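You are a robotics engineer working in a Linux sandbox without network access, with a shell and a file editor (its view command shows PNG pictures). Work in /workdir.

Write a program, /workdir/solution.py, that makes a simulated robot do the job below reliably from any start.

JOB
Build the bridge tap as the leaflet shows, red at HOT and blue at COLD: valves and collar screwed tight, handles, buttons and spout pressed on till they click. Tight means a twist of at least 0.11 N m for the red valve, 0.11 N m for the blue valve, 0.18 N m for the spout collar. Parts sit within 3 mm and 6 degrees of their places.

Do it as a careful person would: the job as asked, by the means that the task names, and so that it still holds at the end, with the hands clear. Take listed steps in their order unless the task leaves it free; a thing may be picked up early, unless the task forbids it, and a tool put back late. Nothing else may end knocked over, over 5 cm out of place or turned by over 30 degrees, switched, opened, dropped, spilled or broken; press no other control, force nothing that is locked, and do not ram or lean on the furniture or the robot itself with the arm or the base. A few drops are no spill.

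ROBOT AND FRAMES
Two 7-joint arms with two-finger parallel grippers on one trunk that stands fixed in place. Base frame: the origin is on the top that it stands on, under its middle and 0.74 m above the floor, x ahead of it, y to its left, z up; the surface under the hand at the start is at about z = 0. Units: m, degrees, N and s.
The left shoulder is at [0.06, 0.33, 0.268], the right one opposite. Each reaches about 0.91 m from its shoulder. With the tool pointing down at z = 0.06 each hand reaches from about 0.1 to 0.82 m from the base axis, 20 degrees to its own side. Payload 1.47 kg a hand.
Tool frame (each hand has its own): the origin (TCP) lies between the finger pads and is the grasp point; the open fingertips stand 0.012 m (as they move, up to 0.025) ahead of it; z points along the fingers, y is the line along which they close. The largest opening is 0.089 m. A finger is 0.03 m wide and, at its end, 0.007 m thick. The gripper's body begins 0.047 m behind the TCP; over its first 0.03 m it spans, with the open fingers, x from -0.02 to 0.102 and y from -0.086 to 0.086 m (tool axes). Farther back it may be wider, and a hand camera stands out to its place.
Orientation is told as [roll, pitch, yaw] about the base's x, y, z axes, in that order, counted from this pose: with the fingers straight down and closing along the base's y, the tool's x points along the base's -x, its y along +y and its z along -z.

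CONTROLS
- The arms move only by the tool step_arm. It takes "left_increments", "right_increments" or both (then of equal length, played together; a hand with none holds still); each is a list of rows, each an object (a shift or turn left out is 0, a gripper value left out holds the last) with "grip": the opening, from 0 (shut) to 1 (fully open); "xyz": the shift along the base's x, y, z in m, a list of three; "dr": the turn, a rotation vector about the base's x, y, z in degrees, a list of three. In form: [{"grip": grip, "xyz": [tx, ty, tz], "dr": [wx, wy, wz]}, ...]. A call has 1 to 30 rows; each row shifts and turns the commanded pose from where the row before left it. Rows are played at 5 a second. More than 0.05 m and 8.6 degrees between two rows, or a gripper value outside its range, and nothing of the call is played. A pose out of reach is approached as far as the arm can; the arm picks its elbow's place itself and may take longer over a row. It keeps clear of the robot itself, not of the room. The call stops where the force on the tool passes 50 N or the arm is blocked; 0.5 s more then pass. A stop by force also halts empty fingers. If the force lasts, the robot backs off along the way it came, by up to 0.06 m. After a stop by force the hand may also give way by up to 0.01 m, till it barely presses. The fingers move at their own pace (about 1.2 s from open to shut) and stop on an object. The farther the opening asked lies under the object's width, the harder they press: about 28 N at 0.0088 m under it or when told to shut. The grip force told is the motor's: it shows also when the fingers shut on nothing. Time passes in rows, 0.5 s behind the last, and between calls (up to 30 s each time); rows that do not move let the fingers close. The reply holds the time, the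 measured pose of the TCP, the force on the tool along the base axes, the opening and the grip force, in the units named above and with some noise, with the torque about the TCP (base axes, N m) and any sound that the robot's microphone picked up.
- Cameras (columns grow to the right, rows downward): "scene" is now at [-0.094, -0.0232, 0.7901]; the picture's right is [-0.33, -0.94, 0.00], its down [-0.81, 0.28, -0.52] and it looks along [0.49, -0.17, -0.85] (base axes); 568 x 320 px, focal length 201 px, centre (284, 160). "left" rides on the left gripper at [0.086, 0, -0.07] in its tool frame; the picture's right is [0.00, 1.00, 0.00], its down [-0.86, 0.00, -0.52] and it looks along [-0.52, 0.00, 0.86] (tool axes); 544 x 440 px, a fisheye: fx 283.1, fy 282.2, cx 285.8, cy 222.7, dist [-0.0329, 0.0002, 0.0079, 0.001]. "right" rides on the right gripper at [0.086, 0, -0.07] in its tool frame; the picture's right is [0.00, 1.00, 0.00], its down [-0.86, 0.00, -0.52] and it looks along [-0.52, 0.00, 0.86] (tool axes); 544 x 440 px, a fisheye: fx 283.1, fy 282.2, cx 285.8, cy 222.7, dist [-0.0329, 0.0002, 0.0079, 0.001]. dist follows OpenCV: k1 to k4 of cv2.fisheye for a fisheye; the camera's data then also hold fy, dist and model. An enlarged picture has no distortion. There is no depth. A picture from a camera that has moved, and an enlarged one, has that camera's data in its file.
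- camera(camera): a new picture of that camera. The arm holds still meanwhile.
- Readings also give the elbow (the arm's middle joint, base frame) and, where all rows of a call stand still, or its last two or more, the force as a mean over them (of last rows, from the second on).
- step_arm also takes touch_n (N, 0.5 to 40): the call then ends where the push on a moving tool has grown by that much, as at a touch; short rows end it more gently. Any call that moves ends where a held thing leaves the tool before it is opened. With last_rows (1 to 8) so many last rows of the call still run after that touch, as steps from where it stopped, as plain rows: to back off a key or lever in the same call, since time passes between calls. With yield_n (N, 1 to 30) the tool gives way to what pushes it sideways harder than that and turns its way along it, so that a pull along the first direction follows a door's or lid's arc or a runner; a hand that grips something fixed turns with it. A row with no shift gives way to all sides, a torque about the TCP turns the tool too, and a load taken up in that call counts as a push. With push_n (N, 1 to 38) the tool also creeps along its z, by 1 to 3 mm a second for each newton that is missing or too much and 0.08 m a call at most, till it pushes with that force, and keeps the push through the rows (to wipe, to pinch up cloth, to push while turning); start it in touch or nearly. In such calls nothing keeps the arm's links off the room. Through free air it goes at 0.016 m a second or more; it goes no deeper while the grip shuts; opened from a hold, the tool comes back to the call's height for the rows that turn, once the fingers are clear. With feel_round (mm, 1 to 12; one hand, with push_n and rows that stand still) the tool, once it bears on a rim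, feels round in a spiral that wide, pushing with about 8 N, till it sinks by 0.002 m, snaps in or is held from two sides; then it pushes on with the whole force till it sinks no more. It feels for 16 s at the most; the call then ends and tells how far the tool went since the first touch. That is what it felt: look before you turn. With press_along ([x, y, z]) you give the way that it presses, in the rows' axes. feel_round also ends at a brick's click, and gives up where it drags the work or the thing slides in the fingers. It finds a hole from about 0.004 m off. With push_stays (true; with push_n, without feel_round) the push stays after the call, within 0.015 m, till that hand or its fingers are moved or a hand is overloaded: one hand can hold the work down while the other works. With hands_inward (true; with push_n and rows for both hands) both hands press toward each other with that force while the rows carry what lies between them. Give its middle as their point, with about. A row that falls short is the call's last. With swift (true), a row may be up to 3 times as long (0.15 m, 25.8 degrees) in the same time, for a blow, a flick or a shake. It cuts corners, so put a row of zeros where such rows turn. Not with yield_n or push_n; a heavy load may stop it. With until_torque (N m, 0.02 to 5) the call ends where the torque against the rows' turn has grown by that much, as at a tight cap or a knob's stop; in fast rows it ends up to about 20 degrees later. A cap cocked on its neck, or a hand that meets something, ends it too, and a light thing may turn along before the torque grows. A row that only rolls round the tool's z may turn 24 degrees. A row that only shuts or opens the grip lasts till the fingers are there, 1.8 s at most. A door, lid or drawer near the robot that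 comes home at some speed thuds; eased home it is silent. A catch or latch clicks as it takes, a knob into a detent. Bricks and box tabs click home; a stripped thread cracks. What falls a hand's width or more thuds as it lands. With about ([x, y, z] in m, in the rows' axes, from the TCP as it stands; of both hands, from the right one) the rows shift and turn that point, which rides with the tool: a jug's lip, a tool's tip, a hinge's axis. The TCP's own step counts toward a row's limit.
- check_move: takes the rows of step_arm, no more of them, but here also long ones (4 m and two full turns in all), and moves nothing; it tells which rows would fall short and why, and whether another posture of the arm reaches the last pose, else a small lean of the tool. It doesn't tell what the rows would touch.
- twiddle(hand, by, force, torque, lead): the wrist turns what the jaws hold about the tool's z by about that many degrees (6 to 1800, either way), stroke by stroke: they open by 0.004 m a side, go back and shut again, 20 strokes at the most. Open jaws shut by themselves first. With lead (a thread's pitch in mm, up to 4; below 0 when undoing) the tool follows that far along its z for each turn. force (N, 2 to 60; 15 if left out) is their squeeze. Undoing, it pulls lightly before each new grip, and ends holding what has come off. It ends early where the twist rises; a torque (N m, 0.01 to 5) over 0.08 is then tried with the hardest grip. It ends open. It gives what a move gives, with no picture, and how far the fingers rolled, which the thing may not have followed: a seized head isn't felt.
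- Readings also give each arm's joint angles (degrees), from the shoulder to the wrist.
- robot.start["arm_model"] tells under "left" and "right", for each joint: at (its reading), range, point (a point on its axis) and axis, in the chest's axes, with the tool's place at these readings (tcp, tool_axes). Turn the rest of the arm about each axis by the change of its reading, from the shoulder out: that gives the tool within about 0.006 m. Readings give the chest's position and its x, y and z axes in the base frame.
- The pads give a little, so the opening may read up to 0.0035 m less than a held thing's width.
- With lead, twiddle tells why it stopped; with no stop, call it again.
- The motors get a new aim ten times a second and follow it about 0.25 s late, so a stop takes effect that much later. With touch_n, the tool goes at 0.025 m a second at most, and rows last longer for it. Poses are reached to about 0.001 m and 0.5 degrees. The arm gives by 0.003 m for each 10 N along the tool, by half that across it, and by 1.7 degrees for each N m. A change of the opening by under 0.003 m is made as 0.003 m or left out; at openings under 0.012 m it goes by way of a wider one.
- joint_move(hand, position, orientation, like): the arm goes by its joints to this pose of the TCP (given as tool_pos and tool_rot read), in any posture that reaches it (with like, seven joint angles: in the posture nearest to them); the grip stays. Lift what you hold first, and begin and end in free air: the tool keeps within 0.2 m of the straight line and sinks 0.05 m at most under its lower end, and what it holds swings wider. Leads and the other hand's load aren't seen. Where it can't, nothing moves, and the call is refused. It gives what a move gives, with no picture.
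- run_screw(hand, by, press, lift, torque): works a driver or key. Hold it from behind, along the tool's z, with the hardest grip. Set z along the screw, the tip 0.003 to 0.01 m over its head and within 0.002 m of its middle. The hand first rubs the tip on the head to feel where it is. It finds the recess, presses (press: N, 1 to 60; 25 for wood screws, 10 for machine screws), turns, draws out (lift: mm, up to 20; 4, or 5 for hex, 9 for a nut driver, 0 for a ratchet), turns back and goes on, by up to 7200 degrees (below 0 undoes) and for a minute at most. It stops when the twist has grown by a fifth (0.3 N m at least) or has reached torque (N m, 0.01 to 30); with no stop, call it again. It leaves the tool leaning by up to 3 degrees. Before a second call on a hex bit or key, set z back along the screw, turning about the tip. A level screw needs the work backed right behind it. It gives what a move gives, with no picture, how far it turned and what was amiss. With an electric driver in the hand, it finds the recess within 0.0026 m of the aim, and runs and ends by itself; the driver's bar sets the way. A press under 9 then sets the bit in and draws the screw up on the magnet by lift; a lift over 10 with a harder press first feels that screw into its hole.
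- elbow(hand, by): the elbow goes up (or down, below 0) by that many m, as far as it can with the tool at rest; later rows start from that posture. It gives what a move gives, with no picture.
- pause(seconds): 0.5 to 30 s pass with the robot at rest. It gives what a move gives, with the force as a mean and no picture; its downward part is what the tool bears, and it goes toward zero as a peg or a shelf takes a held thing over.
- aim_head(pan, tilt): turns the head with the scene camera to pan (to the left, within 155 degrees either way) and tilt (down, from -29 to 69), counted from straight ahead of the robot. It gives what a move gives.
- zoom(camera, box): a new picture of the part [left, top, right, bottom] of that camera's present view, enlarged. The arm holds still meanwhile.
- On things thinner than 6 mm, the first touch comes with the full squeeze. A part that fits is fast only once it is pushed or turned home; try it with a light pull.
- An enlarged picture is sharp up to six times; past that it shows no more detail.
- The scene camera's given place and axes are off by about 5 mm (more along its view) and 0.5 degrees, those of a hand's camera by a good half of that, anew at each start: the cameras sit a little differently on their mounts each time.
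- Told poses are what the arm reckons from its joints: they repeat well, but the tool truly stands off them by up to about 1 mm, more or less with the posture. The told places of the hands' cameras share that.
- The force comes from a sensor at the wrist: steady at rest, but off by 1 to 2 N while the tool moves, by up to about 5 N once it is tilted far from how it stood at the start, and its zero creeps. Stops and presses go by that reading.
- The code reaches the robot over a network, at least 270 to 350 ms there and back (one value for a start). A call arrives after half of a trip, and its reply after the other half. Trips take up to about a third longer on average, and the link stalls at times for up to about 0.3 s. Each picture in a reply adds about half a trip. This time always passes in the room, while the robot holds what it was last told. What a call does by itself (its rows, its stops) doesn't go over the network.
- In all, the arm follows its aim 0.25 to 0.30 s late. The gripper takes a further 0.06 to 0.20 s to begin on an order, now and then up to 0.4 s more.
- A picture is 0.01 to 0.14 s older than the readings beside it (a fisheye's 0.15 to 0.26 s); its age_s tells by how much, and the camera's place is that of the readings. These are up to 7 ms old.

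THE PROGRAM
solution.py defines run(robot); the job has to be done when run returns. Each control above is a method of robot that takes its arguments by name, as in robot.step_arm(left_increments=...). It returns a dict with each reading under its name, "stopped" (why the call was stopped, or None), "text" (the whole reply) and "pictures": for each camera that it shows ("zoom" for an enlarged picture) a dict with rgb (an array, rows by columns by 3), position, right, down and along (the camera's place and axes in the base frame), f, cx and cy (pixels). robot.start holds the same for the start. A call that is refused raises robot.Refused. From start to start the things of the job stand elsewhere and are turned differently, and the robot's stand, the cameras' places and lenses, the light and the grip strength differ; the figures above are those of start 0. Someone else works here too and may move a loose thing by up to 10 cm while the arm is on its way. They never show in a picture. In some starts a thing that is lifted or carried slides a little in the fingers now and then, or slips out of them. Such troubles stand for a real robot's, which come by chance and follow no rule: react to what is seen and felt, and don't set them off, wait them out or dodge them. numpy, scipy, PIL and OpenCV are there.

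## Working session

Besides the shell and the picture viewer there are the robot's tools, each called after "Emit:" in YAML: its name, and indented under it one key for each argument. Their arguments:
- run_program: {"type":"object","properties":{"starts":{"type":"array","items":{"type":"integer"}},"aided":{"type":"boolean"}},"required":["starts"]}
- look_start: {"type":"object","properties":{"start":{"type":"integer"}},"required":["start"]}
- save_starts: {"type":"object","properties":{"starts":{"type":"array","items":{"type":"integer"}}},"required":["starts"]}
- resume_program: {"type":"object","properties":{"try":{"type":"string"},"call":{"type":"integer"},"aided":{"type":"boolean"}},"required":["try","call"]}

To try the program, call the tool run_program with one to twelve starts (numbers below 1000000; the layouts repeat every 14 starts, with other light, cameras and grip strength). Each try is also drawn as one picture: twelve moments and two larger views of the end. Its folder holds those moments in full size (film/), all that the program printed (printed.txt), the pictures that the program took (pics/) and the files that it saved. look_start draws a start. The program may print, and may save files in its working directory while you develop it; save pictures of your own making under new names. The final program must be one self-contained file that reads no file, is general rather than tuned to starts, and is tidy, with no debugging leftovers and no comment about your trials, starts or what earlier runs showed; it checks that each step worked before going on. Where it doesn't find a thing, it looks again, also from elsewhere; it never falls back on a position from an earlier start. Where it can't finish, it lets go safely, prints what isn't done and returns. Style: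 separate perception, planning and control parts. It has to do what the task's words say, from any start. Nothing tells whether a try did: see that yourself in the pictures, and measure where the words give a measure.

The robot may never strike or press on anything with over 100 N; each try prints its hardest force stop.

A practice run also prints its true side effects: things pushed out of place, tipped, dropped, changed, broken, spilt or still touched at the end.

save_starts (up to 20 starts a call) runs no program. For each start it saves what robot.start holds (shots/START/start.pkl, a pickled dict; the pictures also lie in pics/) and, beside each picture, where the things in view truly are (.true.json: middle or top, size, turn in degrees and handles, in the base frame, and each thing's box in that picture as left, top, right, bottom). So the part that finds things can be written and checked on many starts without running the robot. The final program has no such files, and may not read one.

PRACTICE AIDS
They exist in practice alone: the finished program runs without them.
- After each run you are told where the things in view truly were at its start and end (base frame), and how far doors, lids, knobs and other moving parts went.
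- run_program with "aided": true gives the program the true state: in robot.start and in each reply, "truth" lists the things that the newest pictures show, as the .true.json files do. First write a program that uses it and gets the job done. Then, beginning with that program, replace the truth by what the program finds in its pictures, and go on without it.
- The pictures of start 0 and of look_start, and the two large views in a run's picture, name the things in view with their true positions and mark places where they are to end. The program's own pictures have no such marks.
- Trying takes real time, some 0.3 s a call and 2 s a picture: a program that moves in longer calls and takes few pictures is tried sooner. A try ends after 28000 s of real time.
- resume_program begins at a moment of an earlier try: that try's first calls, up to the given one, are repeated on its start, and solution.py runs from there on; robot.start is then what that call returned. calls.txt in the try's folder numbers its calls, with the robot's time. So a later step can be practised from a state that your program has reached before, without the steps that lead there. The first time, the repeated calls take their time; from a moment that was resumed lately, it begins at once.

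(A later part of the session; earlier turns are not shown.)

```bash
cd /workdir && cat src/d_zfind.py src/d_zworld.py
```

```text
def grown(mask, pixels):
    return cv2.dilate(mask, np.ones((2 * int(pixels + 0.5) + 1,) * 2, np.uint8)) > 0


class Evidence:
    """What a view shows of each colour that neither the table nor the things known so far account for."""

    def __init__(self, view, table, things=()):
        self.view, self.things, self.explained = view, [], view.likeness[..., 0].copy()
        top = Shape([Prism(rectangle(*np.outer(table.half - 0.015, (-1, 1)).ravel() / MM), -1, 0)], 1)
        self.open = ~view.blind & (silhouette(view, top, table.place) > 0)
        self.open[[0, -1]] = self.open[:, [0, -1]] = False
        for shape, place in view.screens:
            self.open &= ~grown(silhouette(view, shape, place), 0.001 * view.scale(place[:3, 3]))
        self.gains = (view.likeness - self.explained[..., None]) * self.open[..., None]
        for thing in things:
            self.add(thing)

    def add(self, thing):
        """Accounts for a thing. Others may stand before its wooden parts, or be hidden behind it."""
        view, shape = self.view, thing.kind.shape
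        for colour in shape.colours:
            mask = silhouette(view, shape, thing.place, colour=colour)
            at = np.nonzero(grown(mask, (0.0015 + 0.015 * shape.radius) * view.scale(thing.middle)) & self.open)
            likeness = view.likeness[at]
            own = np.sqrt(likeness[:, COLOURS.index(colour)]) if colour == "wood" else 1
            self.explained[at] = np.maximum(self.explained[at], own)
            self.gains[at] = np.maximum(likeness - self.explained[at][:, None], 0)
        self.things.append(thing)

    def gain(self, points, colours, shifts=np.zeros(3)):
        """How much better these colours would explain the picture at these points, moved by each of the shifts."""
        view = self.view
        lens = view.camera[:3, :3] @ np.array([[view.f, 0, 0], [0, view.f, 0], [*(view.centre + 0.5), 1]])
        a, b = np.float32((points - view.eye) @ lens), np.float32(shifts @ lens)[..., None, :]
        depth = np.maximum(a[..., 2] + b[..., 2], 0.005)
        column, row = (np.clip((a[..., k] + b[..., k]) / depth, 0, view.size[k] - 1).astype(np.int32) for k in (0, 1))
        return self.gains.ravel()[(row * view.size[0] + column) * len(COLOURS) + colours]

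    def near(self, points, kind):
        """Which points appear close to unexplained pixels of a kind's main colour."""
        view, colour = self.view, np.bincount(kind.shape.skin[2]).argmax()
        step = 1 + int(0.0015 * view.f / view.eye[2])
        blur = 1 + int(kind.shape.radius * view.f / view.eye[2] / step)
        news = cv2.blur(np.maximum(self.gains[::step, ::step, colour], 0), (blur, blur))
        pixels = view.project(points)
        return view.shows(pixels) & (view.read(news, np.minimum(pixels / step, np.array(news.shape[::-1]) - 1)) > 0.08)


def floor_under(points, kind, upright, things):
    """The height at which a thing of a kind would rest at each of these points."""
    floor = np.zeros(len(points))
    for thing in things:
        top = thing.kind.shape.pieces[0]
        if top.colour == "wood" and kind.holds:
            over = top.holds(apply(inverse(thing.place), points * (1, 1, 0) + UP * top.high / 2), 0)
            floor[over] = thing.kind.hole[2] if upright and kind.bed is thing.kind else top.high
    return floor


def settled(shape, T, floor):
    """A pose moved up or down till the shape rests at a height."""
    return raised(T, floor - (shape.cloud @ T[2, :3]).min() - T[2, 3])


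def shown(view, shape, T, stride):
    """The surface samples of a shape that face a view, their colours, and the areas that they present to it."""
    points, normals, colours, area = shape.skin
    points, eye = points[::stride], apply(inverse(T), view.eye)
    nearness = np.linalg.norm(eye - shape.middle) / np.linalg.norm(eye - points, axis=1)
    areas = (unit(eye - points) * normals[::stride]).sum(1) * nearness ** 2 * area * stride
    index = np.flatnonzero(areas > 0)
    index = index[~shape.hides(points[index], eye)]
    return points[index], colours[::stride][index], areas[index]


def spacing_of(kind):
    """How closely the table is searched for a kind of thing."""
    return float(np.clip(kind.shape.radius / 12, 0.004, 0.02))


def sharpened(evidences, thing):
    """A thing slid and turned a little, to where it explains most."""
    shape, T = thing.kind.shape, thing.place
    pivot, swings = pose(shape.middle), (0, -1, 1, -2, 2) if abs(T[2, 2]) < 0.7 or thing.kind.period else (0,)
    steps = np.array(list(itertools.product(range(-2, 3), range(-2, 3), [0], [0], [0], swings)), float)
    steps[:, 5] *= 1.5 / shape.radius
    for size in (0.7, 0.35, 0.18):
        poses, gains = nudged(T @ pivot, steps * size * spacing_of(thing.kind)) @ inverse(pivot), 0
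        for evidence in evidences:
            points, colours, areas = shown(evidence.view, shape, T, 1)
            gains = gains + evidence.gain(apply(poses, points), colours) @ areas
        T = poses[gains.argmax()]
    return Thing(thing.kind, T)


def holes_for(kind, things):
    """The places where a thing of a kind can stand in one of these things."""
    holes = [apply(thing.place @ turned(UP, turn), thing.kind.hole)
             for thing in things if thing.kind is kind.bed for turn in (0, 180)]
    return np.reshape(holes, (-1, 3))


def sightings(evidences, kind, rests, table, bases):
    """Rough poses at which a thing of a kind would explain much, each with the area that it would."""
    points, normals, colours, area = kind.shape.skin
    spacing, found = spacing_of(kind), []
    grid = table.cells(spacing)
    for tilt, roll in rests:
        rest = spin((0, 1, 0), tilt) @ spin(UP, roll)
        rest = settled(kind.shape, pose(-rest @ kind.shape.middle * (tilt != 0), rest), 0)
        cells = grid + UP * floor_under(grid, kind, False, bases)[:, None]
        if kind.bed and tilt == 0:
            cells = np.vstack([holes_for(kind, bases), cells[:0 if kind is SPOUT else None]])
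        middles = cells + UP * apply(rest, kind.shape.middle)[2]
        cells = cells[np.any([evidence.near(middles, kind) for evidence in evidences], axis=0)]
        period, turn = 360 if tilt % 180 else kind.period, np.degrees(1.3 * spacing / kind.shape.radius) + 5
        poses = [turned(UP, yaw) @ rest for yaw in np.linspace(0, period, max(1, round(period / turn)), endpoint=False)]
        some = np.flatnonzero(normals @ rest[2, :3] > -0.4)[::9]
        gains, whole = np.zeros((2, len(poses), len(cells)))
        for evidence in evidences:
            sight = np.float32(unit(evidence.view.eye - cells) * area * 9)
            for k, T in enumerate(poses):
                facing = np.maximum(sight @ np.float32(T[:3, :3] @ normals[some].T), 0)
                gains[k] += (evidence.gain(apply(T, points[some]), colours[some], cells) * facing).sum(1)
                whole[k] = np.maximum(whole[k], facing.sum(1))
        gains[gains < (0.1 if usual(Thing(kind, rest)) else 0.3) * whole] = 0
        for _ in range(8):
            if gains.max(initial=0) > 0:
                k, cell = np.unravel_index(gains.argmax(), gains.shape)
                found.append((gains[k, cell], Thing(kind, shifted(poses[k], cells[cell]))))
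                gains[:, np.linalg.norm(cells - cells[cell], axis=1) < min(0.6 * kind.shape.radius, 0.05)] = 0
    return sorted(found, key=lambda sighting: -sighting[0])


def resting(thing, T, floor):
    """The place function for a thing that rests at a height and may slide, turn and rock."""
    kind, axis = thing.kind, T[:3, 2]
    lying = abs(axis[2]) < 0.7
    turns = [UP * np.degrees(0.003 / kind.shape.radius)] if lying or kind.period else []
    if lying and kind is not SPOUT:
        turns += [unit(np.cross(UP, axis)) * 4] + [axis * 15] * (kind.period > 0)
    elif kind.bed and not lying:
        turns += [(1.5, 0, 0), (0, 1.5, 0)]
    place, count = freed(T, np.eye(3)[:2] * 0.003, turns, kind.shape.middle)
    return (lambda numbers: settled(kind.shape, place(numbers), floor)), count


def refined(views, thing, others, slacks=()):
    """A thing moved from a rough pose to where its edges are in the views, after a search as wide as each slack."""
    shape, T, screens = thing.kind.shape, thing.place, [other.screen for other in others]
    floor = floor_under(T[None, :3, 3], thing.kind, T[2, 2] > 0.7, others)[0]
    for slack in slacks:
        offsets = np.linspace(-slack, slack, 11)
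        steps = np.array(list(itertools.product(offsets, offsets, [0], [0], [0], offsets / shape.radius)))
        T = best_supported([Trace(view, shape, T, screens, most=100) for view in views], nudged(T, steps), slack / 8)
    for reaches in ((0.004, 0.003, 0.002), (0.002, 0.0012, 0.0008)):
        traces = [Trace(view, shape, T, screens, most=150) for view in views]
        T = fit(traces, *resting(thing, T, floor), reaches)[0]
    return Thing(thing.kind, T)


def propped(thing, others):
    """Whether a thing can stay as it is: the spout stands only in a hole of its block."""
    misses = np.linalg.norm(holes_for(thing.kind, others) - thing.place[:3, 3], axis=1)
    return thing.kind is not SPOUT or thing.place[2, 2] < 0.7 or misses.min(initial=1) < 0.01


@dataclass
class Rating:
    """How a view bears out a thing.

    seen is the share of it in sight, colour and edges tell how well these agree, clear is the share
    of its surroundings that is accounted for, and news the share of it that nothing else explains.
    """
    seen: float = 0.0
    colour: float = 0.0
    edges: float = 0.0
    clear: float = 0.0
    news: float = 0.0
    area: float = 0.0

    @property
    def good(self):
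        return self.seen > 0.4 and self.colour > 0.5 and self.edges > 0.38 and self.news > 0.12

    @property
    def sure(self):
        return self.good and self.seen > 0.85 and self.clear > 0.75 and self.edges > 0.45

    @property
    def merit(self):
        return self.news * self.area * self.edges ** 2 * self.clear


def rate(evidence, thing):
    view, screens = evidence.view, [other.screen for other in evidence.things]
    points, colours, areas = shown(view, *thing.screen, 3)
    index, trace = unhidden(view, apply(thing.place, points), screens), Trace(view, *thing.screen, screens, most=150)
    if len(index) == 0 or len(trace) < 10:
        return Rating()
    points, colours, weights = apply(thing.place, points[index]), colours[index], areas[index]
    likeness = view.read(view.likeness, view.project(points))[np.arange(len(index)), colours]
    rim, normals = trace.drawn(thing.place)
    halo = np.vstack([rim + normals * side * 0.003 * trace.scale for side in (-1, 1)])
    mask = silhouette(view, *thing.screen)
    inside = [view.read(mask, halo + off * 0.002 * trace.scale) for off in np.vstack([np.eye(2), -np.eye(2)])]
    halo = halo[~np.any(inside, axis=0) & view.read(evidence.open, halo)]
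    return Rating(weights.sum() / areas.sum(), weights @ likeness / weights.sum(),
                  trace.support(thing.place, 0.0006).mean(),
                  np.mean(view.read(evidence.explained, halo) > 0.25) if len(halo) else 1.0,
                  weights @ evidence.gain(points, colours) / weights.sum(), weights.sum())


def usual(thing):
    """Whether a thing rests as it was set out, and not as it may after a fall."""
    return thing.place[2, 2] > 0.7 or not thing.kind.falls


def winners(evidence, guesses):
    """Lets rough guesses compete for the unexplained pixels; gives those that hold."""
    queue, won = [(0.8 * gain, thing, None) for gain, thing in guesses], []
    while queue:
        _, thing, rivals = queue.pop(max(range(len(queue)), key=lambda k: queue[k][0]))
        if rivals is None:
            points, colours, areas = shown(evidence.view, *thing.screen, 7)
            if evidence.gain(apply(thing.place, points), colours) @ areas <= 0.1 * areas.sum():
                continue
            thing = refined([evidence.view], sharpened([evidence], thing), evidence.things)
        rating = rate(evidence, thing) if propped(thing, evidence.things) else Rating()
        if rating.good and rivals == len(won):
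            thing.trust = rating.sure + rating.seen * rating.edges * rating.clear
            evidence.add(thing)
            won.append(thing)
        elif rating.good:
            queue.append((rating.merit * (1 if usual(thing) else 0.7), thing, len(won)))
    return won


def with_labels(views, tap):
    """The tap turned so that its labels are on its -x side, and the sign of y on the side marked HOT."""
    spots = np.stack(np.meshgrid(np.linspace(-0.046, -0.032, 6), np.linspace(-0.018, 0.018, 12), 0.03), -1).reshape(-1, 3)
    readings = []
    for T, hot in itertools.product((tap.place, tap.place @ turned(UP, 180)), (1, -1)):
        score = 0.0
        for view, (side, colour) in itertools.product(views, ((hot, "red"), (-hot, "blue"))):
            points = apply(T, spots + (0, 0.09 * side, 0))
            pixels = view.project(points[unhidden(view, points, [tap.screen])])
            score += view.read(view.likeness, pixels)[:, COLOURS.index(colour)].sum() / len(spots)
        readings.append((score, T, hot))
    second, best = sorted(readings, key=lambda reading: reading[0])[-2:]
    return (Thing(TAP, best[1]), best[2]) if best[0] > 0.25 + 2 * second[0] else (None, 0)
def share_seen(view, thing, others):
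    """How much of the side that a thing turns to a view is in sight."""
    points, _, areas = shown(view, *thing.screen, 7)
    index = unhidden(view, apply(thing.place, points), [other.screen for other in others if other is not thing])
    return areas[index].sum() / max(areas.sum(), 1e-9)


def overlap(a, b):
    """Whether two things cannot both be where they are thought to be."""
    return any(one.kind.shape.holds(apply(inverse(one.place) @ two.place, two.kind.shape.skin[0][::7]), 0).mean() > 0.2
               for one, two in ((a, b), (b, a)) if one.kind is not two.kind.bed)


def in_fingers(view, thing, tool):
    """A part moved to where a view shows it between the fingers, and the share of its edges that agree."""
    shape, T, (x, y, z) = thing.kind.shape, thing.place, tool[:3, :3].T
    pads = pose(apply(tool, (0, 0, fingertip(thing.kind.holds[0].width) - 0.01)))
    slides = np.array(list(itertools.product(range(-6, 7), range(-8, 9), range(-5, 6)))) * (0.0015, 0.0015, 0.06)
    poses = nudged(pads, np.c_[slides[:, :2] @ (x, z), np.outer(slides[:, 2], y)]) @ inverse(pads) @ T
    unlikely = np.linalg.norm(slides * (6, 6, 0.25), axis=1)
    trace = Trace(view, shape, T)
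    if len(trace) < 20:
        return thing, 0.0
    T = best_supported([trace], poses, 0.0006, unlikely * len(trace))
    turns = [y * 3, x * 0.7, z * 0.7] + [T[:3, 2] * 10] * (thing.kind.period == 60)
    for reaches in ((0.002, 0.0012), (0.0012, 0.0008, 0.0005)):
        place = freed(T, (x * 0.001, y * 0.0005, z * 0.001), turns, apply(inverse(T), pads[:3, 3]))
        T, share = fit([Trace(view, shape, T)], *place, reaches)
    return Thing(thing.kind, T), share


class World:
    """What is known of the table and of the things on it.

    loose holds the blocks and the parts that lie about, mounted the parts on the tap by their seats,
    and fallen the kinds that may not be standing as they were set out.
    """

    def __init__(self, table):
        self.table, self.tap, self.leaflet, self.hot = table, None, None, 0
        self.loose, self.mounted, self.fallen = [], {}, set()

    @property
    def built(self):
        return [self.tap, *self.mounted.values()] if self.tap else []

    @property
    def fixed(self):
        return self.built + ([self.leaflet] if self.leaflet else [])

    @property
    def things(self):
        return self.fixed + self.loose

    @property
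    def blocks(self):
        return self.table.blocks() + blocks_of(self.things)

    def needed(self, kind):
        """How many things of a kind are not on the tap yet."""
        return kind.count - sum(seat.kind is kind for seat in self.mounted)

    def known(self, kind):
        """The loose things of a kind, the most trusted first."""
        return sorted((thing for thing in self.loose if thing.kind is kind), key=lambda thing: -thing.trust)

    def missing(self):
        return [kind for kind in BLOCKS + PARTS if len(self.known(kind)) < self.needed(kind)]

    def forget(self, thing):
        self.loose = [other for other in self.loose if other is not thing]

    def seat_pose(self, seat, height):
        """The pose of a part on its seat, turned as on the leaflet, with its foot at a height."""
        return self.tap.place @ pose((0, seat.side * self.hot * PILLAR_SPACING, height), spin(UP, 180))

    def learn_ground(self, view):
        """Tells a view the tone of the table; false if it shows too little of it."""
        cells = self.table.cells(np.clip(view.eye[2] / 30, 0.005, 0.02))
        cells = cells[view.sees(view.project(cells))]
        cells = cells[::1 + len(cells) // 1000]
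        cells = cells[unhidden(view, cells, [thing.screen for thing in self.things])]
        if len(cells) >= 15:
            view.ground = view.commonest_tone(view.project(cells))
        return view.ground is not None

    def find_fixtures(self, views):
        """Looks for the tap and the leaflet in several views at once."""
        evidences, found = [Evidence(view, self.table) for view in views], []

        def merit(thing):
            ratings = [rate(evidence, thing) for evidence in evidences]
            return sum(rating.merit for rating in ratings if rating.seen > 0.3 and rating.edges > 0.35)

        for kind, slacks in ((TAP, (0.012,)), (LEAFLET, (0.04, 0.012))):
            guesses = sightings(evidences, kind, kind.rests, self.table, [])[:4]
            things = [refined(views, sharpened(evidences, guess), found, slacks) for _, guess in guesses]
            best = max(things, key=merit, default=None)
            if best is None or merit(best) <= 0:
                return
            found.append(best)
            for evidence in evidences:
                evidence.add(best)
        (self.tap, self.hot), self.leaflet = with_labels(views, found[0]), found[1]

    def update(self, view):
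        """Takes in what a view shows of the loose things; gives those that it bears out."""
        if not self.learn_ground(view):
            return []
        evidence, kept, guesses = Evidence(view, self.table, self.fixed), [], []
        for thing in self.loose:
            seen = share_seen(view, thing, self.things)
            if seen > 0.75:
                guesses.append(thing)
            elif seen < 0.3 or not 0 < rate(evidence, thing).colour < 0.3:
                kept.append(thing)
        for thing in kept:
            if thing.trust > 1 or thing.kind in BLOCKS:
                evidence.add(thing)
        won = []
        for kinds in (BLOCKS, PARTS):
            found = [(np.inf, thing) for thing in guesses if thing.kind in kinds]
            for kind in (kind for kind in kinds if self.needed(kind)):
                rests = kind.rests + (kind.falls if kind in self.fallen else ())
                found += sightings([evidence], kind, rests, self.table, evidence.things)
            won += winners(evidence, found)
        won = [new for new in won if not any(old.trust > new.trust and overlap(old, new) for old in kept)]
        self.loose = won + [old for old in kept if not any(overlap(old, new) for new in won)]
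        return won

    def align(self, view, seat, screens=()):
        """Moves the tap, and what is on it, to where a close view of a seat shows it.

        Gives by how much higher it seems in this view, and the share of its edges that agree.
        """
        frame, screens = self.seat_pose(seat, seat.mouth), [thing.screen for thing in self.things] + list(screens)

        def traces():
            return [Trace(view, *thing.screen, screens, frame, 400 if thing is self.tap else 150)
                    for thing in self.built]

        lines = [trace for trace in traces() if len(trace)]
        if not lines:
            return 0.0, 0.0
        steps = np.array(list(itertools.product(range(-5, 6), range(-5, 6), [0], [0], [0], [0]))) * MM
        T = best_supported(lines, nudged(frame, steps), 0.0006)
        T, share = fit(lines, *freed(T, np.diag((0.002, 0.002, 0.0002)), [UP * 0.1]), (0.002, 0.0012, 0.0008, 0.0005))
        rise = T[2, 3] - frame[2, 3]
        if share > 0.4:
            for thing in self.built:
                thing.place = raised(T, -rise) @ inverse(frame) @ thing.place
        return rise, share

    def on_seat(self, view, seat, lowest, highest):
        """The part as a close view shows it on its seat, between two heights, and how well it does."""
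        shape, screens, T = seat.kind.shape, [thing.screen for thing in self.built], self.seat_pose(seat, lowest)
        period = seat.kind.period
        turns = np.radians(np.arange(0, period, 5) if 0 < period < 360 else np.arange(-30, 31, 2) if period else [0])
        best = []
        for turn, height in itertools.product(turns[::3], np.arange(lowest, highest + 0.006, 0.006)):
            near = nudged(T, np.array([0, 0, height - lowest, 0, 0, turn]))
            trace = Trace(view, shape, near, screens, most=150)
            steps = np.array(list(itertools.product([0], [0], np.arange(-3, 4) * MM, [0], [0],
                                                    np.diff(turns[:2]).sum() * np.arange(-1, 2))))
            if len(trace) >= 10:
                poses = nudged(near, steps)
                support = trace.support(poses, 0.0006).mean(1)
                best.append((support.max(), poses[support.argmax()]))
        if not best:
            return Thing(seat.kind, T), 0.0
        T = max(best, key=lambda found: found[0])[1]
        trace = Trace(view, shape, T, screens)
        turns = [(1, 0, 0), (0, 1, 0)] + [UP * 3] * (period > 0)
        T = fit([trace], *freed(T, np.diag((0.0003, 0.0003, 0.002)), turns), (0.0015, 0.001, 0.0006))[0]
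        return Thing(seat.kind, T), float(trace.support(T, 0.0006).mean())
```

```bash
cd /workdir && cat src/e_arm.py src/f_plan.py src/g_look.py
```

```text
# ======================================================================
# PLANNING
# ======================================================================

def screws(points, axes, degrees):
    """The motions (n x 7 x 4 x 4) that turn by these angles about the joints' axes."""
    R = Rotation.from_rotvec((axes * np.radians(degrees)[..., None]).reshape(-1, 3)).as_matrix()
    T = np.tile(np.eye(4), degrees.shape + (1, 1))
    T[..., :3, :3] = R.reshape(degrees.shape + (3, 3))
    T[..., :3, 3] = points - (T[..., :3, :3] @ points[..., None])[..., 0]
    return T


class Arm:
    """The kinematics of one arm. A posture is a row of seven joint angles in degrees."""

    def __init__(self, model, chest):
        self.points = apply(chest, model["point"])
        self.axes = unit(np.array(model["axis"]) @ chest[:3, :3].T)
        self.home = chest @ pose(model["tcp"], axes_from(model["tool_axes"][2], model["tool_axes"][0]))
        back = self.frames(-np.array([model["at"]]))[0]
        self.points = np.array([apply(T, p) for T, p in zip(back, self.points)])
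        self.axes = np.array([T[:3, :3] @ a for T, a in zip(back, self.axes)])
        self.home = back[7] @ self.home
        self.low, self.high = np.array(model["range"]).T
        self.shoulder = self.points[0]
        self.sense, self.roll = np.sign(self.axes[0, 2]), np.sign(self.axes[6] @ self.home[:3, 2])
        mirror = (1, -np.sign(self.shoulder[1]), 1)
        links = [(link, beads(np.multiply(a, mirror), np.multiply(b, mirror), r)) for link, a, b, r in LINK_COVER]
        self.link = np.concatenate([np.full(len(spheres), link) for link, spheres in links])
        self.cover = np.vstack([spheres for _, spheres in links]) + np.r_[self.shoulder, 0]

    def frames(self, Q):
        """For each posture, the motion of each link away from the all-zero posture."""
        steps = screws(self.points, self.axes, np.asarray(Q, float))
        F = [np.tile(np.eye(4), (len(Q), 1, 1))]
        for k in range(7):
            F.append(F[-1] @ steps[:, k])
        return np.stack(F, 1)

    def tool(self, Q):
        return self.frames(Q)[:, 7] @ self.home

    def slack(self, Q):
        """How far the joint nearest to one of its limits is from it."""
        return np.minimum(Q - self.low, self.high - Q).min(-1)

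    def strain(self, Q):
        """A measure of how awkward postures are: near a limit or a dead point, or far from elbow-up."""
        ease = np.linalg.svd(self.jacobian(Q)[1], compute_uv=False)[:, -1]
        return (np.maximum(1 - self.slack(Q) / 30, 0) ** 2 * 2 + np.maximum(1 - ease / 0.08, 0) ** 2 * 4
                + (Q[:, 2] / 120) ** 2 + (Q[:, 4] / 240) ** 2)

    def spheres(self, posture, gap):
        """The cover of the whole arm and its gripper."""
        F, hand = self.frames([posture]), hand_cover(gap)
        hand = hand[(hand[:, 3] > 0.009) | (np.arange(len(hand)) % 4 == 0)]
        return np.vstack([place_cover(F, self.cover, self.link)[0],
                          np.c_[apply(F[0, 7] @ self.home, hand[:, :3]), hand[:, 3]]])

    def jacobian(self, Q):
        F = self.frames(Q)
        T = F[:, 7] @ self.home
        axes = (F[:, :7, :3, :3] @ self.axes[..., None])[..., 0]
        points = (F[:, :7, :3, :3] @ self.points[..., None])[..., 0] + F[:, :7, :3, 3]
        return T, np.concatenate([np.cross(axes, T[:, None, :3, 3] - points), 0.3 * axes], 2).transpose(0, 2, 1)

    def solve(self, goals, Q, rounds=30, ease=0.0):
        """Postures near Q that put the tool at the goals, and which of them do.

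        With ease, the spare freedom is used to draw the joints away from their limits.
        """
        Q = np.array(Q, float)
        goals = np.broadcast_to(goals, (len(Q), 4, 4))
        for step in range(rounds + 1):
            T, J = self.jacobian(Q)
            turn = Rotation.from_matrix(goals[:, :3, :3] @ T[:, :3, :3].transpose(0, 2, 1)).as_rotvec()
            error = np.c_[goals[:, :3, 3] - T[:, :3, 3], 0.3 * turn]
            size = np.linalg.norm(error, axis=1)
            if step == rounds or (not ease and size.max(initial=0) < 1e-4):
                return Q, size < 5e-4
            push = np.clip(self.low + 25 - Q, 0, 30) - np.clip(Q - self.high + 25, 0, 30)
            push = np.radians(push) * (ease if step < rounds - 6 else 0)
            damping = (1e-5 + 0.05 * size ** 2)[:, None, None] * np.eye(6)
            rest = error[..., None] - J @ push[..., None]
            Jt = J.transpose(0, 2, 1)
            move = np.degrees(push + (Jt @ np.linalg.solve(J @ Jt + damping, rest))[..., 0])
            Q += move / np.maximum(1, np.abs(move).max(1, keepdims=True) / 25)
            if ease:
                Q[:, ::2] = wrap(Q[:, ::2])
                Q[:, 1::2] = np.clip(Q[:, 1::2], self.low[1::2], self.high[1::2])

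    def seeds(self, goal):
        """Elbow-up postures that face the goal, to start the search from."""
        towards = heading(goal[:3, 3] - 0.2 * goal[:3, 2] - self.shoulder)
        near = apart(goal[:3, 3], self.shoulder) < 0.42
        wrists = ((0, 60), (90, 60), (-90, 60), (170, -50), (-170, -50), (0, -30))
        Q = np.array([[self.sense * (towards + swing), -35 if near else 10, -self.sense * swing,
                       150 if near else 110, roll, bend, 0]
                      for swing in (0, -50, 50) for roll, bend in wrists], float)
        T = self.tool(Q)
        twist = np.arctan2(T[:, :3, 1] @ goal[:3, 0], T[:, :3, 0] @ goal[:3, 0])
        Q[:, 6] = np.degrees(twist) * self.roll
        Q[:, ::2] = wrap(Q[:, ::2])
        return Q


# Capsules that cover the right arm in its all-zero posture: link, both ends and radius,
# in mm from the shoulder. The left arm is its mirror image.
LINK_COVER = (
    (0, (0, 0, -250), (0, 0, -110), 52), (0, (0, 0, -275), (0, 0, -275), 66), (0, (-60, 0, -235), (-85, 0, -235), 30),
    (1, (0, 0, -100), (0, 0, -20), 51), (1, (0, -14, 0), (0, 30, 0), 53),
    (2, (0, 72, -5), (0, 72, 110), 51), (2, (0, 60, 110), (0, 0, 110), 50), (2, (0, 0, 110), (0, 0, 180), 47),
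    (3, (0, 0, 180), (10, 10, 245), 46), (3, (10, 10, 245), (52, 25, 293), 47), (3, (52, 25, 293), (52, -40, 293), 49),
    (4, (52, -66, 293), (-22, -66, 372), 49), (4, (-22, -60, 372), (-22, -5, 378), 47),
    (4, (-25, 0, 378), (-25, 0, 480), 42),
    (5, (-25, -3, 480), (-25, -52, 565), 39), (5, (-25, -52, 565), (-25, -54, 640), 39),
    (6, (-25, -15, 635), (-25, 15, 635), 42), (6, (-25, 0, 640), (-101, 0, 632), 43),
    (6, (-60, 0, 662), (-60, 0, 662), 43), (6, (-101, 0, 635), (-101, 0, 745), 41))


def beads(start, end, radius, spacing=0.7):
    """Spheres (x, y, z, radius in m) along a capsule that is given in mm."""
    count = 1 + int(np.ceil(np.linalg.norm(np.subtract(end, start)) / (radius * spacing)))
    return np.c_[np.linspace(start, end, count), np.full(count, radius)] * MM


def cover_of(shape, place):
    """Spheres around a shape that stands at this pose."""
    spheres = []
    for T, half, corner in shape.blocks:
        radius, length = np.hypot(*half[:2]) + corner, max(half[2] - corner / 2, 0)
        ends = apply(place @ T, [UP * length, -UP * length]) / MM
        spheres.append(beads(*ends, 1.12 * radius / MM, spacing=1.5))
    return np.vstack(spheres)


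def hand_cover(gap):
    """Spheres that cover the gripper at an opening, in the tool frame."""
    half, tip = gap / 2 / MM, fingertip(gap) / MM
    swing = np.arcsin((half - 9) / 55) + 0.4
    capsules = [((89, 0, -79), (89, 0, -79), 23), ((75, 0, -90), (40, 0, -115), 10),
                ((-46, 0, -82), (-46, 0, -98), 22), ((0, -14, -112), (0, 14, -112), 38),
                ((0, -42, -146), (0, 42, -146), 15), ((0, -18, -82), (0, 18, -82), 33),
                ((0, -26, -62), (0, 26, -62), 23)]
    for side in (-1, 1):
        knee = (0, side * (35 + 44 * np.sin(swing)), -91 + 44 * np.cos(swing))
        capsules += [((x, side * (half + 3.5), tip - 3.8), (x, side * (half + 3.5), tip - 30), 4.0)
                     for x in (-12.5, -4, 4, 12.5)]
        capsules += [((0, side * (half + 6), tip - 19), (0, side * (half + 10), tip - 44), 9.5),
                     ((0, side * (half + 12), tip - 48), knee, 14), (knee, (0, side * 35, -91), 13)]
    return np.vstack([beads(*capsule, spacing=1.4) for capsule in capsules])


def carried(spheres, poses):
    """The spheres (n x m x 4) at each of n poses."""
    moved = np.tile(spheres, (len(poses), 1, 1))
    moved[..., :3] = apply(poses, spheres[:, :3])
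    return moved


def place_cover(frames, cover, link):
    """The spheres of a cover (n x m x 4) for n sets of link motions."""
    spheres = np.tile(cover, (len(frames), 1, 1))
    for k in np.unique(link):
        spheres[:, link == k] = carried(cover[link == k], frames[:, k])
    return spheres


def between(a, b):
    """For each set of spheres in a, the least distance to the spheres b (one set, or one for each)."""
    p, q = a[..., :3], np.swapaxes(b[..., :3], -1, -2)
    squares = (p ** 2).sum(-1)[..., None] + (q ** 2).sum(-2)[..., None, :] - 2 * p @ q
    return (np.sqrt(np.abs(squares)) - a[..., 3:] - b[..., None, :, 3]).min((-1, -2))


# Roughly how far the arm's end moves for each degree of each joint.
JOINT_SWEEP = np.radians([0.55, 0.55, 0.45, 0.5, 0.25, 0.28, 0.1])


class Space:
    """The free space of one arm while the other stands still. Clearances are net of safety margins.

    Elbow and hand stay above floor, for as long as it is not known what stands on the table.
    """

    def __init__(self, arm, other, blocks, gap, load=None, floor=-1.0):
        self.arm, self.obstacles, self.other, self.floor = arm, Obstacles(blocks + MAST.blocks), other, floor
        self.gap, self.hand = gap, hand_cover(gap) if load is None else np.vstack([hand_cover(gap), load])
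        self.hand_margin = np.where(self.hand[:, 2] > -0.035, 0.001, 0.004)
        self.link = np.r_[arm.link, np.full(len(self.hand), 7)]
        self.cover = np.vstack([arm.cover, np.c_[apply(arm.home, self.hand[:, :3]), self.hand[:, 3]]])
        self.margin = np.r_[np.full(len(arm.link), 0.01), self.hand_margin]
        self.bulky = (self.cover[:, 3] > 0.009) | (np.arange(len(self.link)) % 4 == 0)

    def hand_clearance(self, tools):
        """The clearance of the gripper alone at these tool poses."""
        fixed, rooms = np.vstack([self.other, self.arm.cover[self.arm.link == 0]]), []
        for batch in np.array_split(tools, 1 + len(tools) // 200):
            spheres = carried(self.hand, batch)
            rooms.append(np.minimum((self.obstacles.clearance(spheres) - self.hand_margin).min(1),
                                    between(spheres[:, self.bulky[len(self.arm.link):]], fixed) - 0.005))
        return np.concatenate(rooms)

    def within_reach(self, tools):
        return np.linalg.norm(tools[..., :3, 3] - 0.25 * tools[..., :3, 2] - self.arm.shoulder, axis=-1) < 0.76

    def clearance(self, Q):
        spheres = place_cover(self.arm.frames(Q), self.cover, self.link)
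        moving = self.link >= 2
        least = (self.obstacles.clearance(spheres[:, moving]) - self.margin[moving]).min(1)
        least = np.minimum(least, between(spheres[:, moving & self.bulky], self.other) - 0.008)
        least = np.minimum(least, (spheres[..., 2] - spheres[..., 3])[:, self.link >= 3].min(1) - self.floor)
        for outer, inner in ((7, (0, 1, 2, 3, 4)), (6, (0, 1, 2)), (5, (0, 1)), (4, (0,))):
            a, b = spheres[:, (self.link == outer) & self.bulky], spheres[:, np.isin(self.link, inner)]
            least = np.minimum(least, between(a, b) - 0.005)
        return least

    def passable(self, a, b, need):
        """Whether the joints can go straight from one posture to another."""
        count = 2 + int(np.abs(b - a) @ JOINT_SWEEP / 0.02)
        return all((self.clearance(np.linspace(a, b, count)[k::3]) >= need).all() for k in range(min(3, count)))

    def route(self, start, goal, rng):
        """Postures from start to goal between which the joints can go straight, or None."""
        need = min(0.015, self.clearance(np.array([start, goal])).min() - 0.002)
        tools = self.arm.tool(np.array([start, goal]))
        for height in (0.15, 0.25, 0.35, 0.0):
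            lifted = np.array([raised(T, max(0.0, height - T[2, 3])) for T in tools])
            via, reached = self.arm.solve(lifted, [start, goal])
            way = [start, *via[lifted[:, 2, 3] > tools[:, 2, 3] + 0.02], goal]
            if reached.all() and self.arm.slack(via).min() > 2 and all(
                    self.passable(a, b, need) for a, b in zip(way, way[1:])):
                return way
        return self.explore(start, goal, need, rng)

    def explore(self, start, goal, need, rng):
        """Grows a tree of postures from either end till the two meet."""
        low = np.maximum(np.minimum(start, goal) - 50, self.arm.low + 5)
        high = np.minimum(np.maximum(start, goal) + 50, self.arm.high - 5)
        trees = ([[start]], [[goal]])
        for turn in range(240):
            mine, theirs = trees[turn % 2], trees[1 - turn % 2]
            aim = rng.uniform(low, high)
            way = min(mine, key=lambda w: np.abs(w[-1] - aim) @ JOINT_SWEEP)
            step = way[-1] + (aim - way[-1]) * rng.uniform(0.15, 0.8)
            if not self.passable(way[-1], step, need):
                continue
            mine.append(way + [step])
            for back in sorted(theirs, key=lambda w: np.abs(w[-1] - step) @ JOINT_SWEEP)[:2]:
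                if self.passable(step, back[-1], need):
                    whole = mine[-1] + back[::-1]
                    return self.shortened(whole[::-1] if turn % 2 else whole, need)
        return None

    def shortened(self, way, need):
        short, at = [way[0]], 0
        while at < len(way) - 1:
            at = next(k for k in range(len(way) - 1, at, -1) if k == at + 1 or self.passable(way[at], way[k], need))
            short.append(way[at])
        return short

    def postures(self, chains, now, steady=False):
        """For chains of tool poses (n x m x 4 x 4), the best posture to begin each with, and its cost.

        With steady, the last joint is to be near the middle of its range.
        """
        chains = np.asarray(chains)
        costs, best = np.full(len(chains), np.inf), np.zeros((len(chains), 7))
        live = np.flatnonzero(self.within_reach(chains).all(1)) if len(chains) else []
        if len(live):
            live = live[self.hand_clearance(chains[live].reshape(-1, 4, 4)).reshape(len(live), -1).min(1) > 0]
        if len(live) == 0:
            return best, costs
        seeds = [np.vstack([now, self.arm.seeds(chains[i, 0])]) for i in live]
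        owner = np.repeat(live, len(seeds[0]))
        Q, good = self.arm.solve(chains[owner, 0], np.vstack(seeds), rounds=24, ease=0.3)
        track, owner = Q[good, None], owner[good]
        for k in range(1, chains.shape[1]):
            Q, good = self.arm.solve(chains[owner, k], track[:, -1], rounds=8)
            good &= np.abs(Q - track[:, -1])[:, :6].max(1) < 35
            track, owner = np.concatenate([track, Q[:, None]], 1)[good], owner[good]
        good = self.arm.slack(track).min(1) > 6
        track, owner = track[good], owner[good]
        cost = self.arm.strain(track.reshape(-1, 7)).reshape(track.shape[:2]).mean(1)
        cost += np.abs(track[:, 0] - now) @ JOINT_SWEEP * 0.25 + steady * np.abs(track[:, 0, 6]) / 60
        while (cost < costs[owner] - 0.1).any():
            order = np.argsort(cost)
            order = order[cost[order] < costs[owner[order]] - 0.1]
            next_ = order[np.unique(owner[order], return_index=True)[1]]
            room = self.clearance(track[next_].reshape(-1, 7)).reshape(len(next_), -1)
            total = cost[next_] + np.where(room > 0, 20 * np.maximum(0.015 - room, 0), np.inf).mean(1)
            better = total < costs[owner[next_]]
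            best[owner[next_[better]]], costs[owner[next_[better]]] = track[next_[better], 0], total[better]
            for i in next_:
                cost[(owner == owner[i]) & (np.abs(track[:, 0] - track[i, 0]).max(1) < 8)] = np.inf
        return best, costs


LOOKING_GAP = 0.016
MOUNT = pose((0.086, 0, -0.07), axes_from((-0.5172, 0, 0.8559), (0, 1, 0)))


def in_sight(camera, spheres, obstacles, cells):
    """Which points just above the table a hand's camera would see from a pose."""
    eye, local = camera[:3, 3], apply(inverse(camera), cells)
    seen = (np.abs(local[:, :2]).max(1) < 0.85 * local[:, 2]) & ~blocked(eye, unit(cells - eye), spheres)
    share = np.array([0.02, 0.04, 0.06, 0.08, 0.1, 0.15, 0.21])[:, None, None] / eye[2]
    along = np.pad(cells[seen] * (1 - share) + eye * share, ((0, 0), (0, 0), (0, 1)), constant_values=0.006)
    seen[seen] = (obstacles.clearance(along, 0.001) > 0).all(0)
    return seen


def best_lookout(space, now, screens, eyes, cells, interest):
    """The posture, with the camera at one of the eyes, that shows most of interest: its gain, itself, the cells seen."""
    best = (0.0, None, None)
    eyes = eyes[np.linalg.norm(eyes - space.arm.shoulder, axis=1) < 0.75]
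    if len(eyes) == 0:
        return best
    cameras = np.array([pose(eye, axes_from(-UP, level(turn))) for eye in eyes for turn in range(0, 360, 45)])
    tools = cameras @ inverse(MOUNT)
    free = (space.hand_clearance(tools) > 0.01) & space.within_reach(tools)
    cameras, tools = cameras[free], tools[free]
    gains = np.array([interest @ in_sight(camera, np.vstack([gripper, space.other]), screens, cells)
                      for camera, gripper in zip(cameras, carried(space.hand[space.hand[:, 3] > 0.009], tools))])
    for batch in np.array_split(np.argsort(-gains), 1 + len(gains) // 24):
        if len(batch) == 0 or gains[batch[0]] * 0.85 <= best[0]:
            break
        for camera, posture, cost in zip(cameras[batch], *space.postures(tools[batch, None], now)):
            if np.isfinite(cost):
                seen = in_sight(camera, np.vstack([space.arm.spheres(posture, space.gap), space.other]), screens, cells)
                best = max(best, (interest @ seen / (1 + 0.1 * cost), posture, seen), key=lambda found: found[0])
    return best


def plan_berth(space, now, table, away_from):
    """A posture in which an arm waits, high over the table and as far from some points as can be."""
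    foot = space.arm.shoulder * (1, 1, 0)
    tools = np.array([pose(foot + level(turn) * radius + UP * 0.4, spin(UP, turn + roll) @ TOOL_DOWN)
                      for turn in range(0, 360, 15) for radius in (0.22, 0.3) for roll in (0, 180)])
    tools = tools[(table.inside(tools[:, :3, 3]) > -0.06) & (space.hand_clearance(tools) > 0.02)]
    postures, costs = space.postures(tools[:, None], now)
    if not np.isfinite(costs).any():
        return now
    costs -= [12 * cdist(space.arm.spheres(posture, 0)[len(space.arm.link) // 3:, :2], away_from[:, :2]).min(0).mean()
              for posture in postures]
    return postures[costs.argmin()]
```

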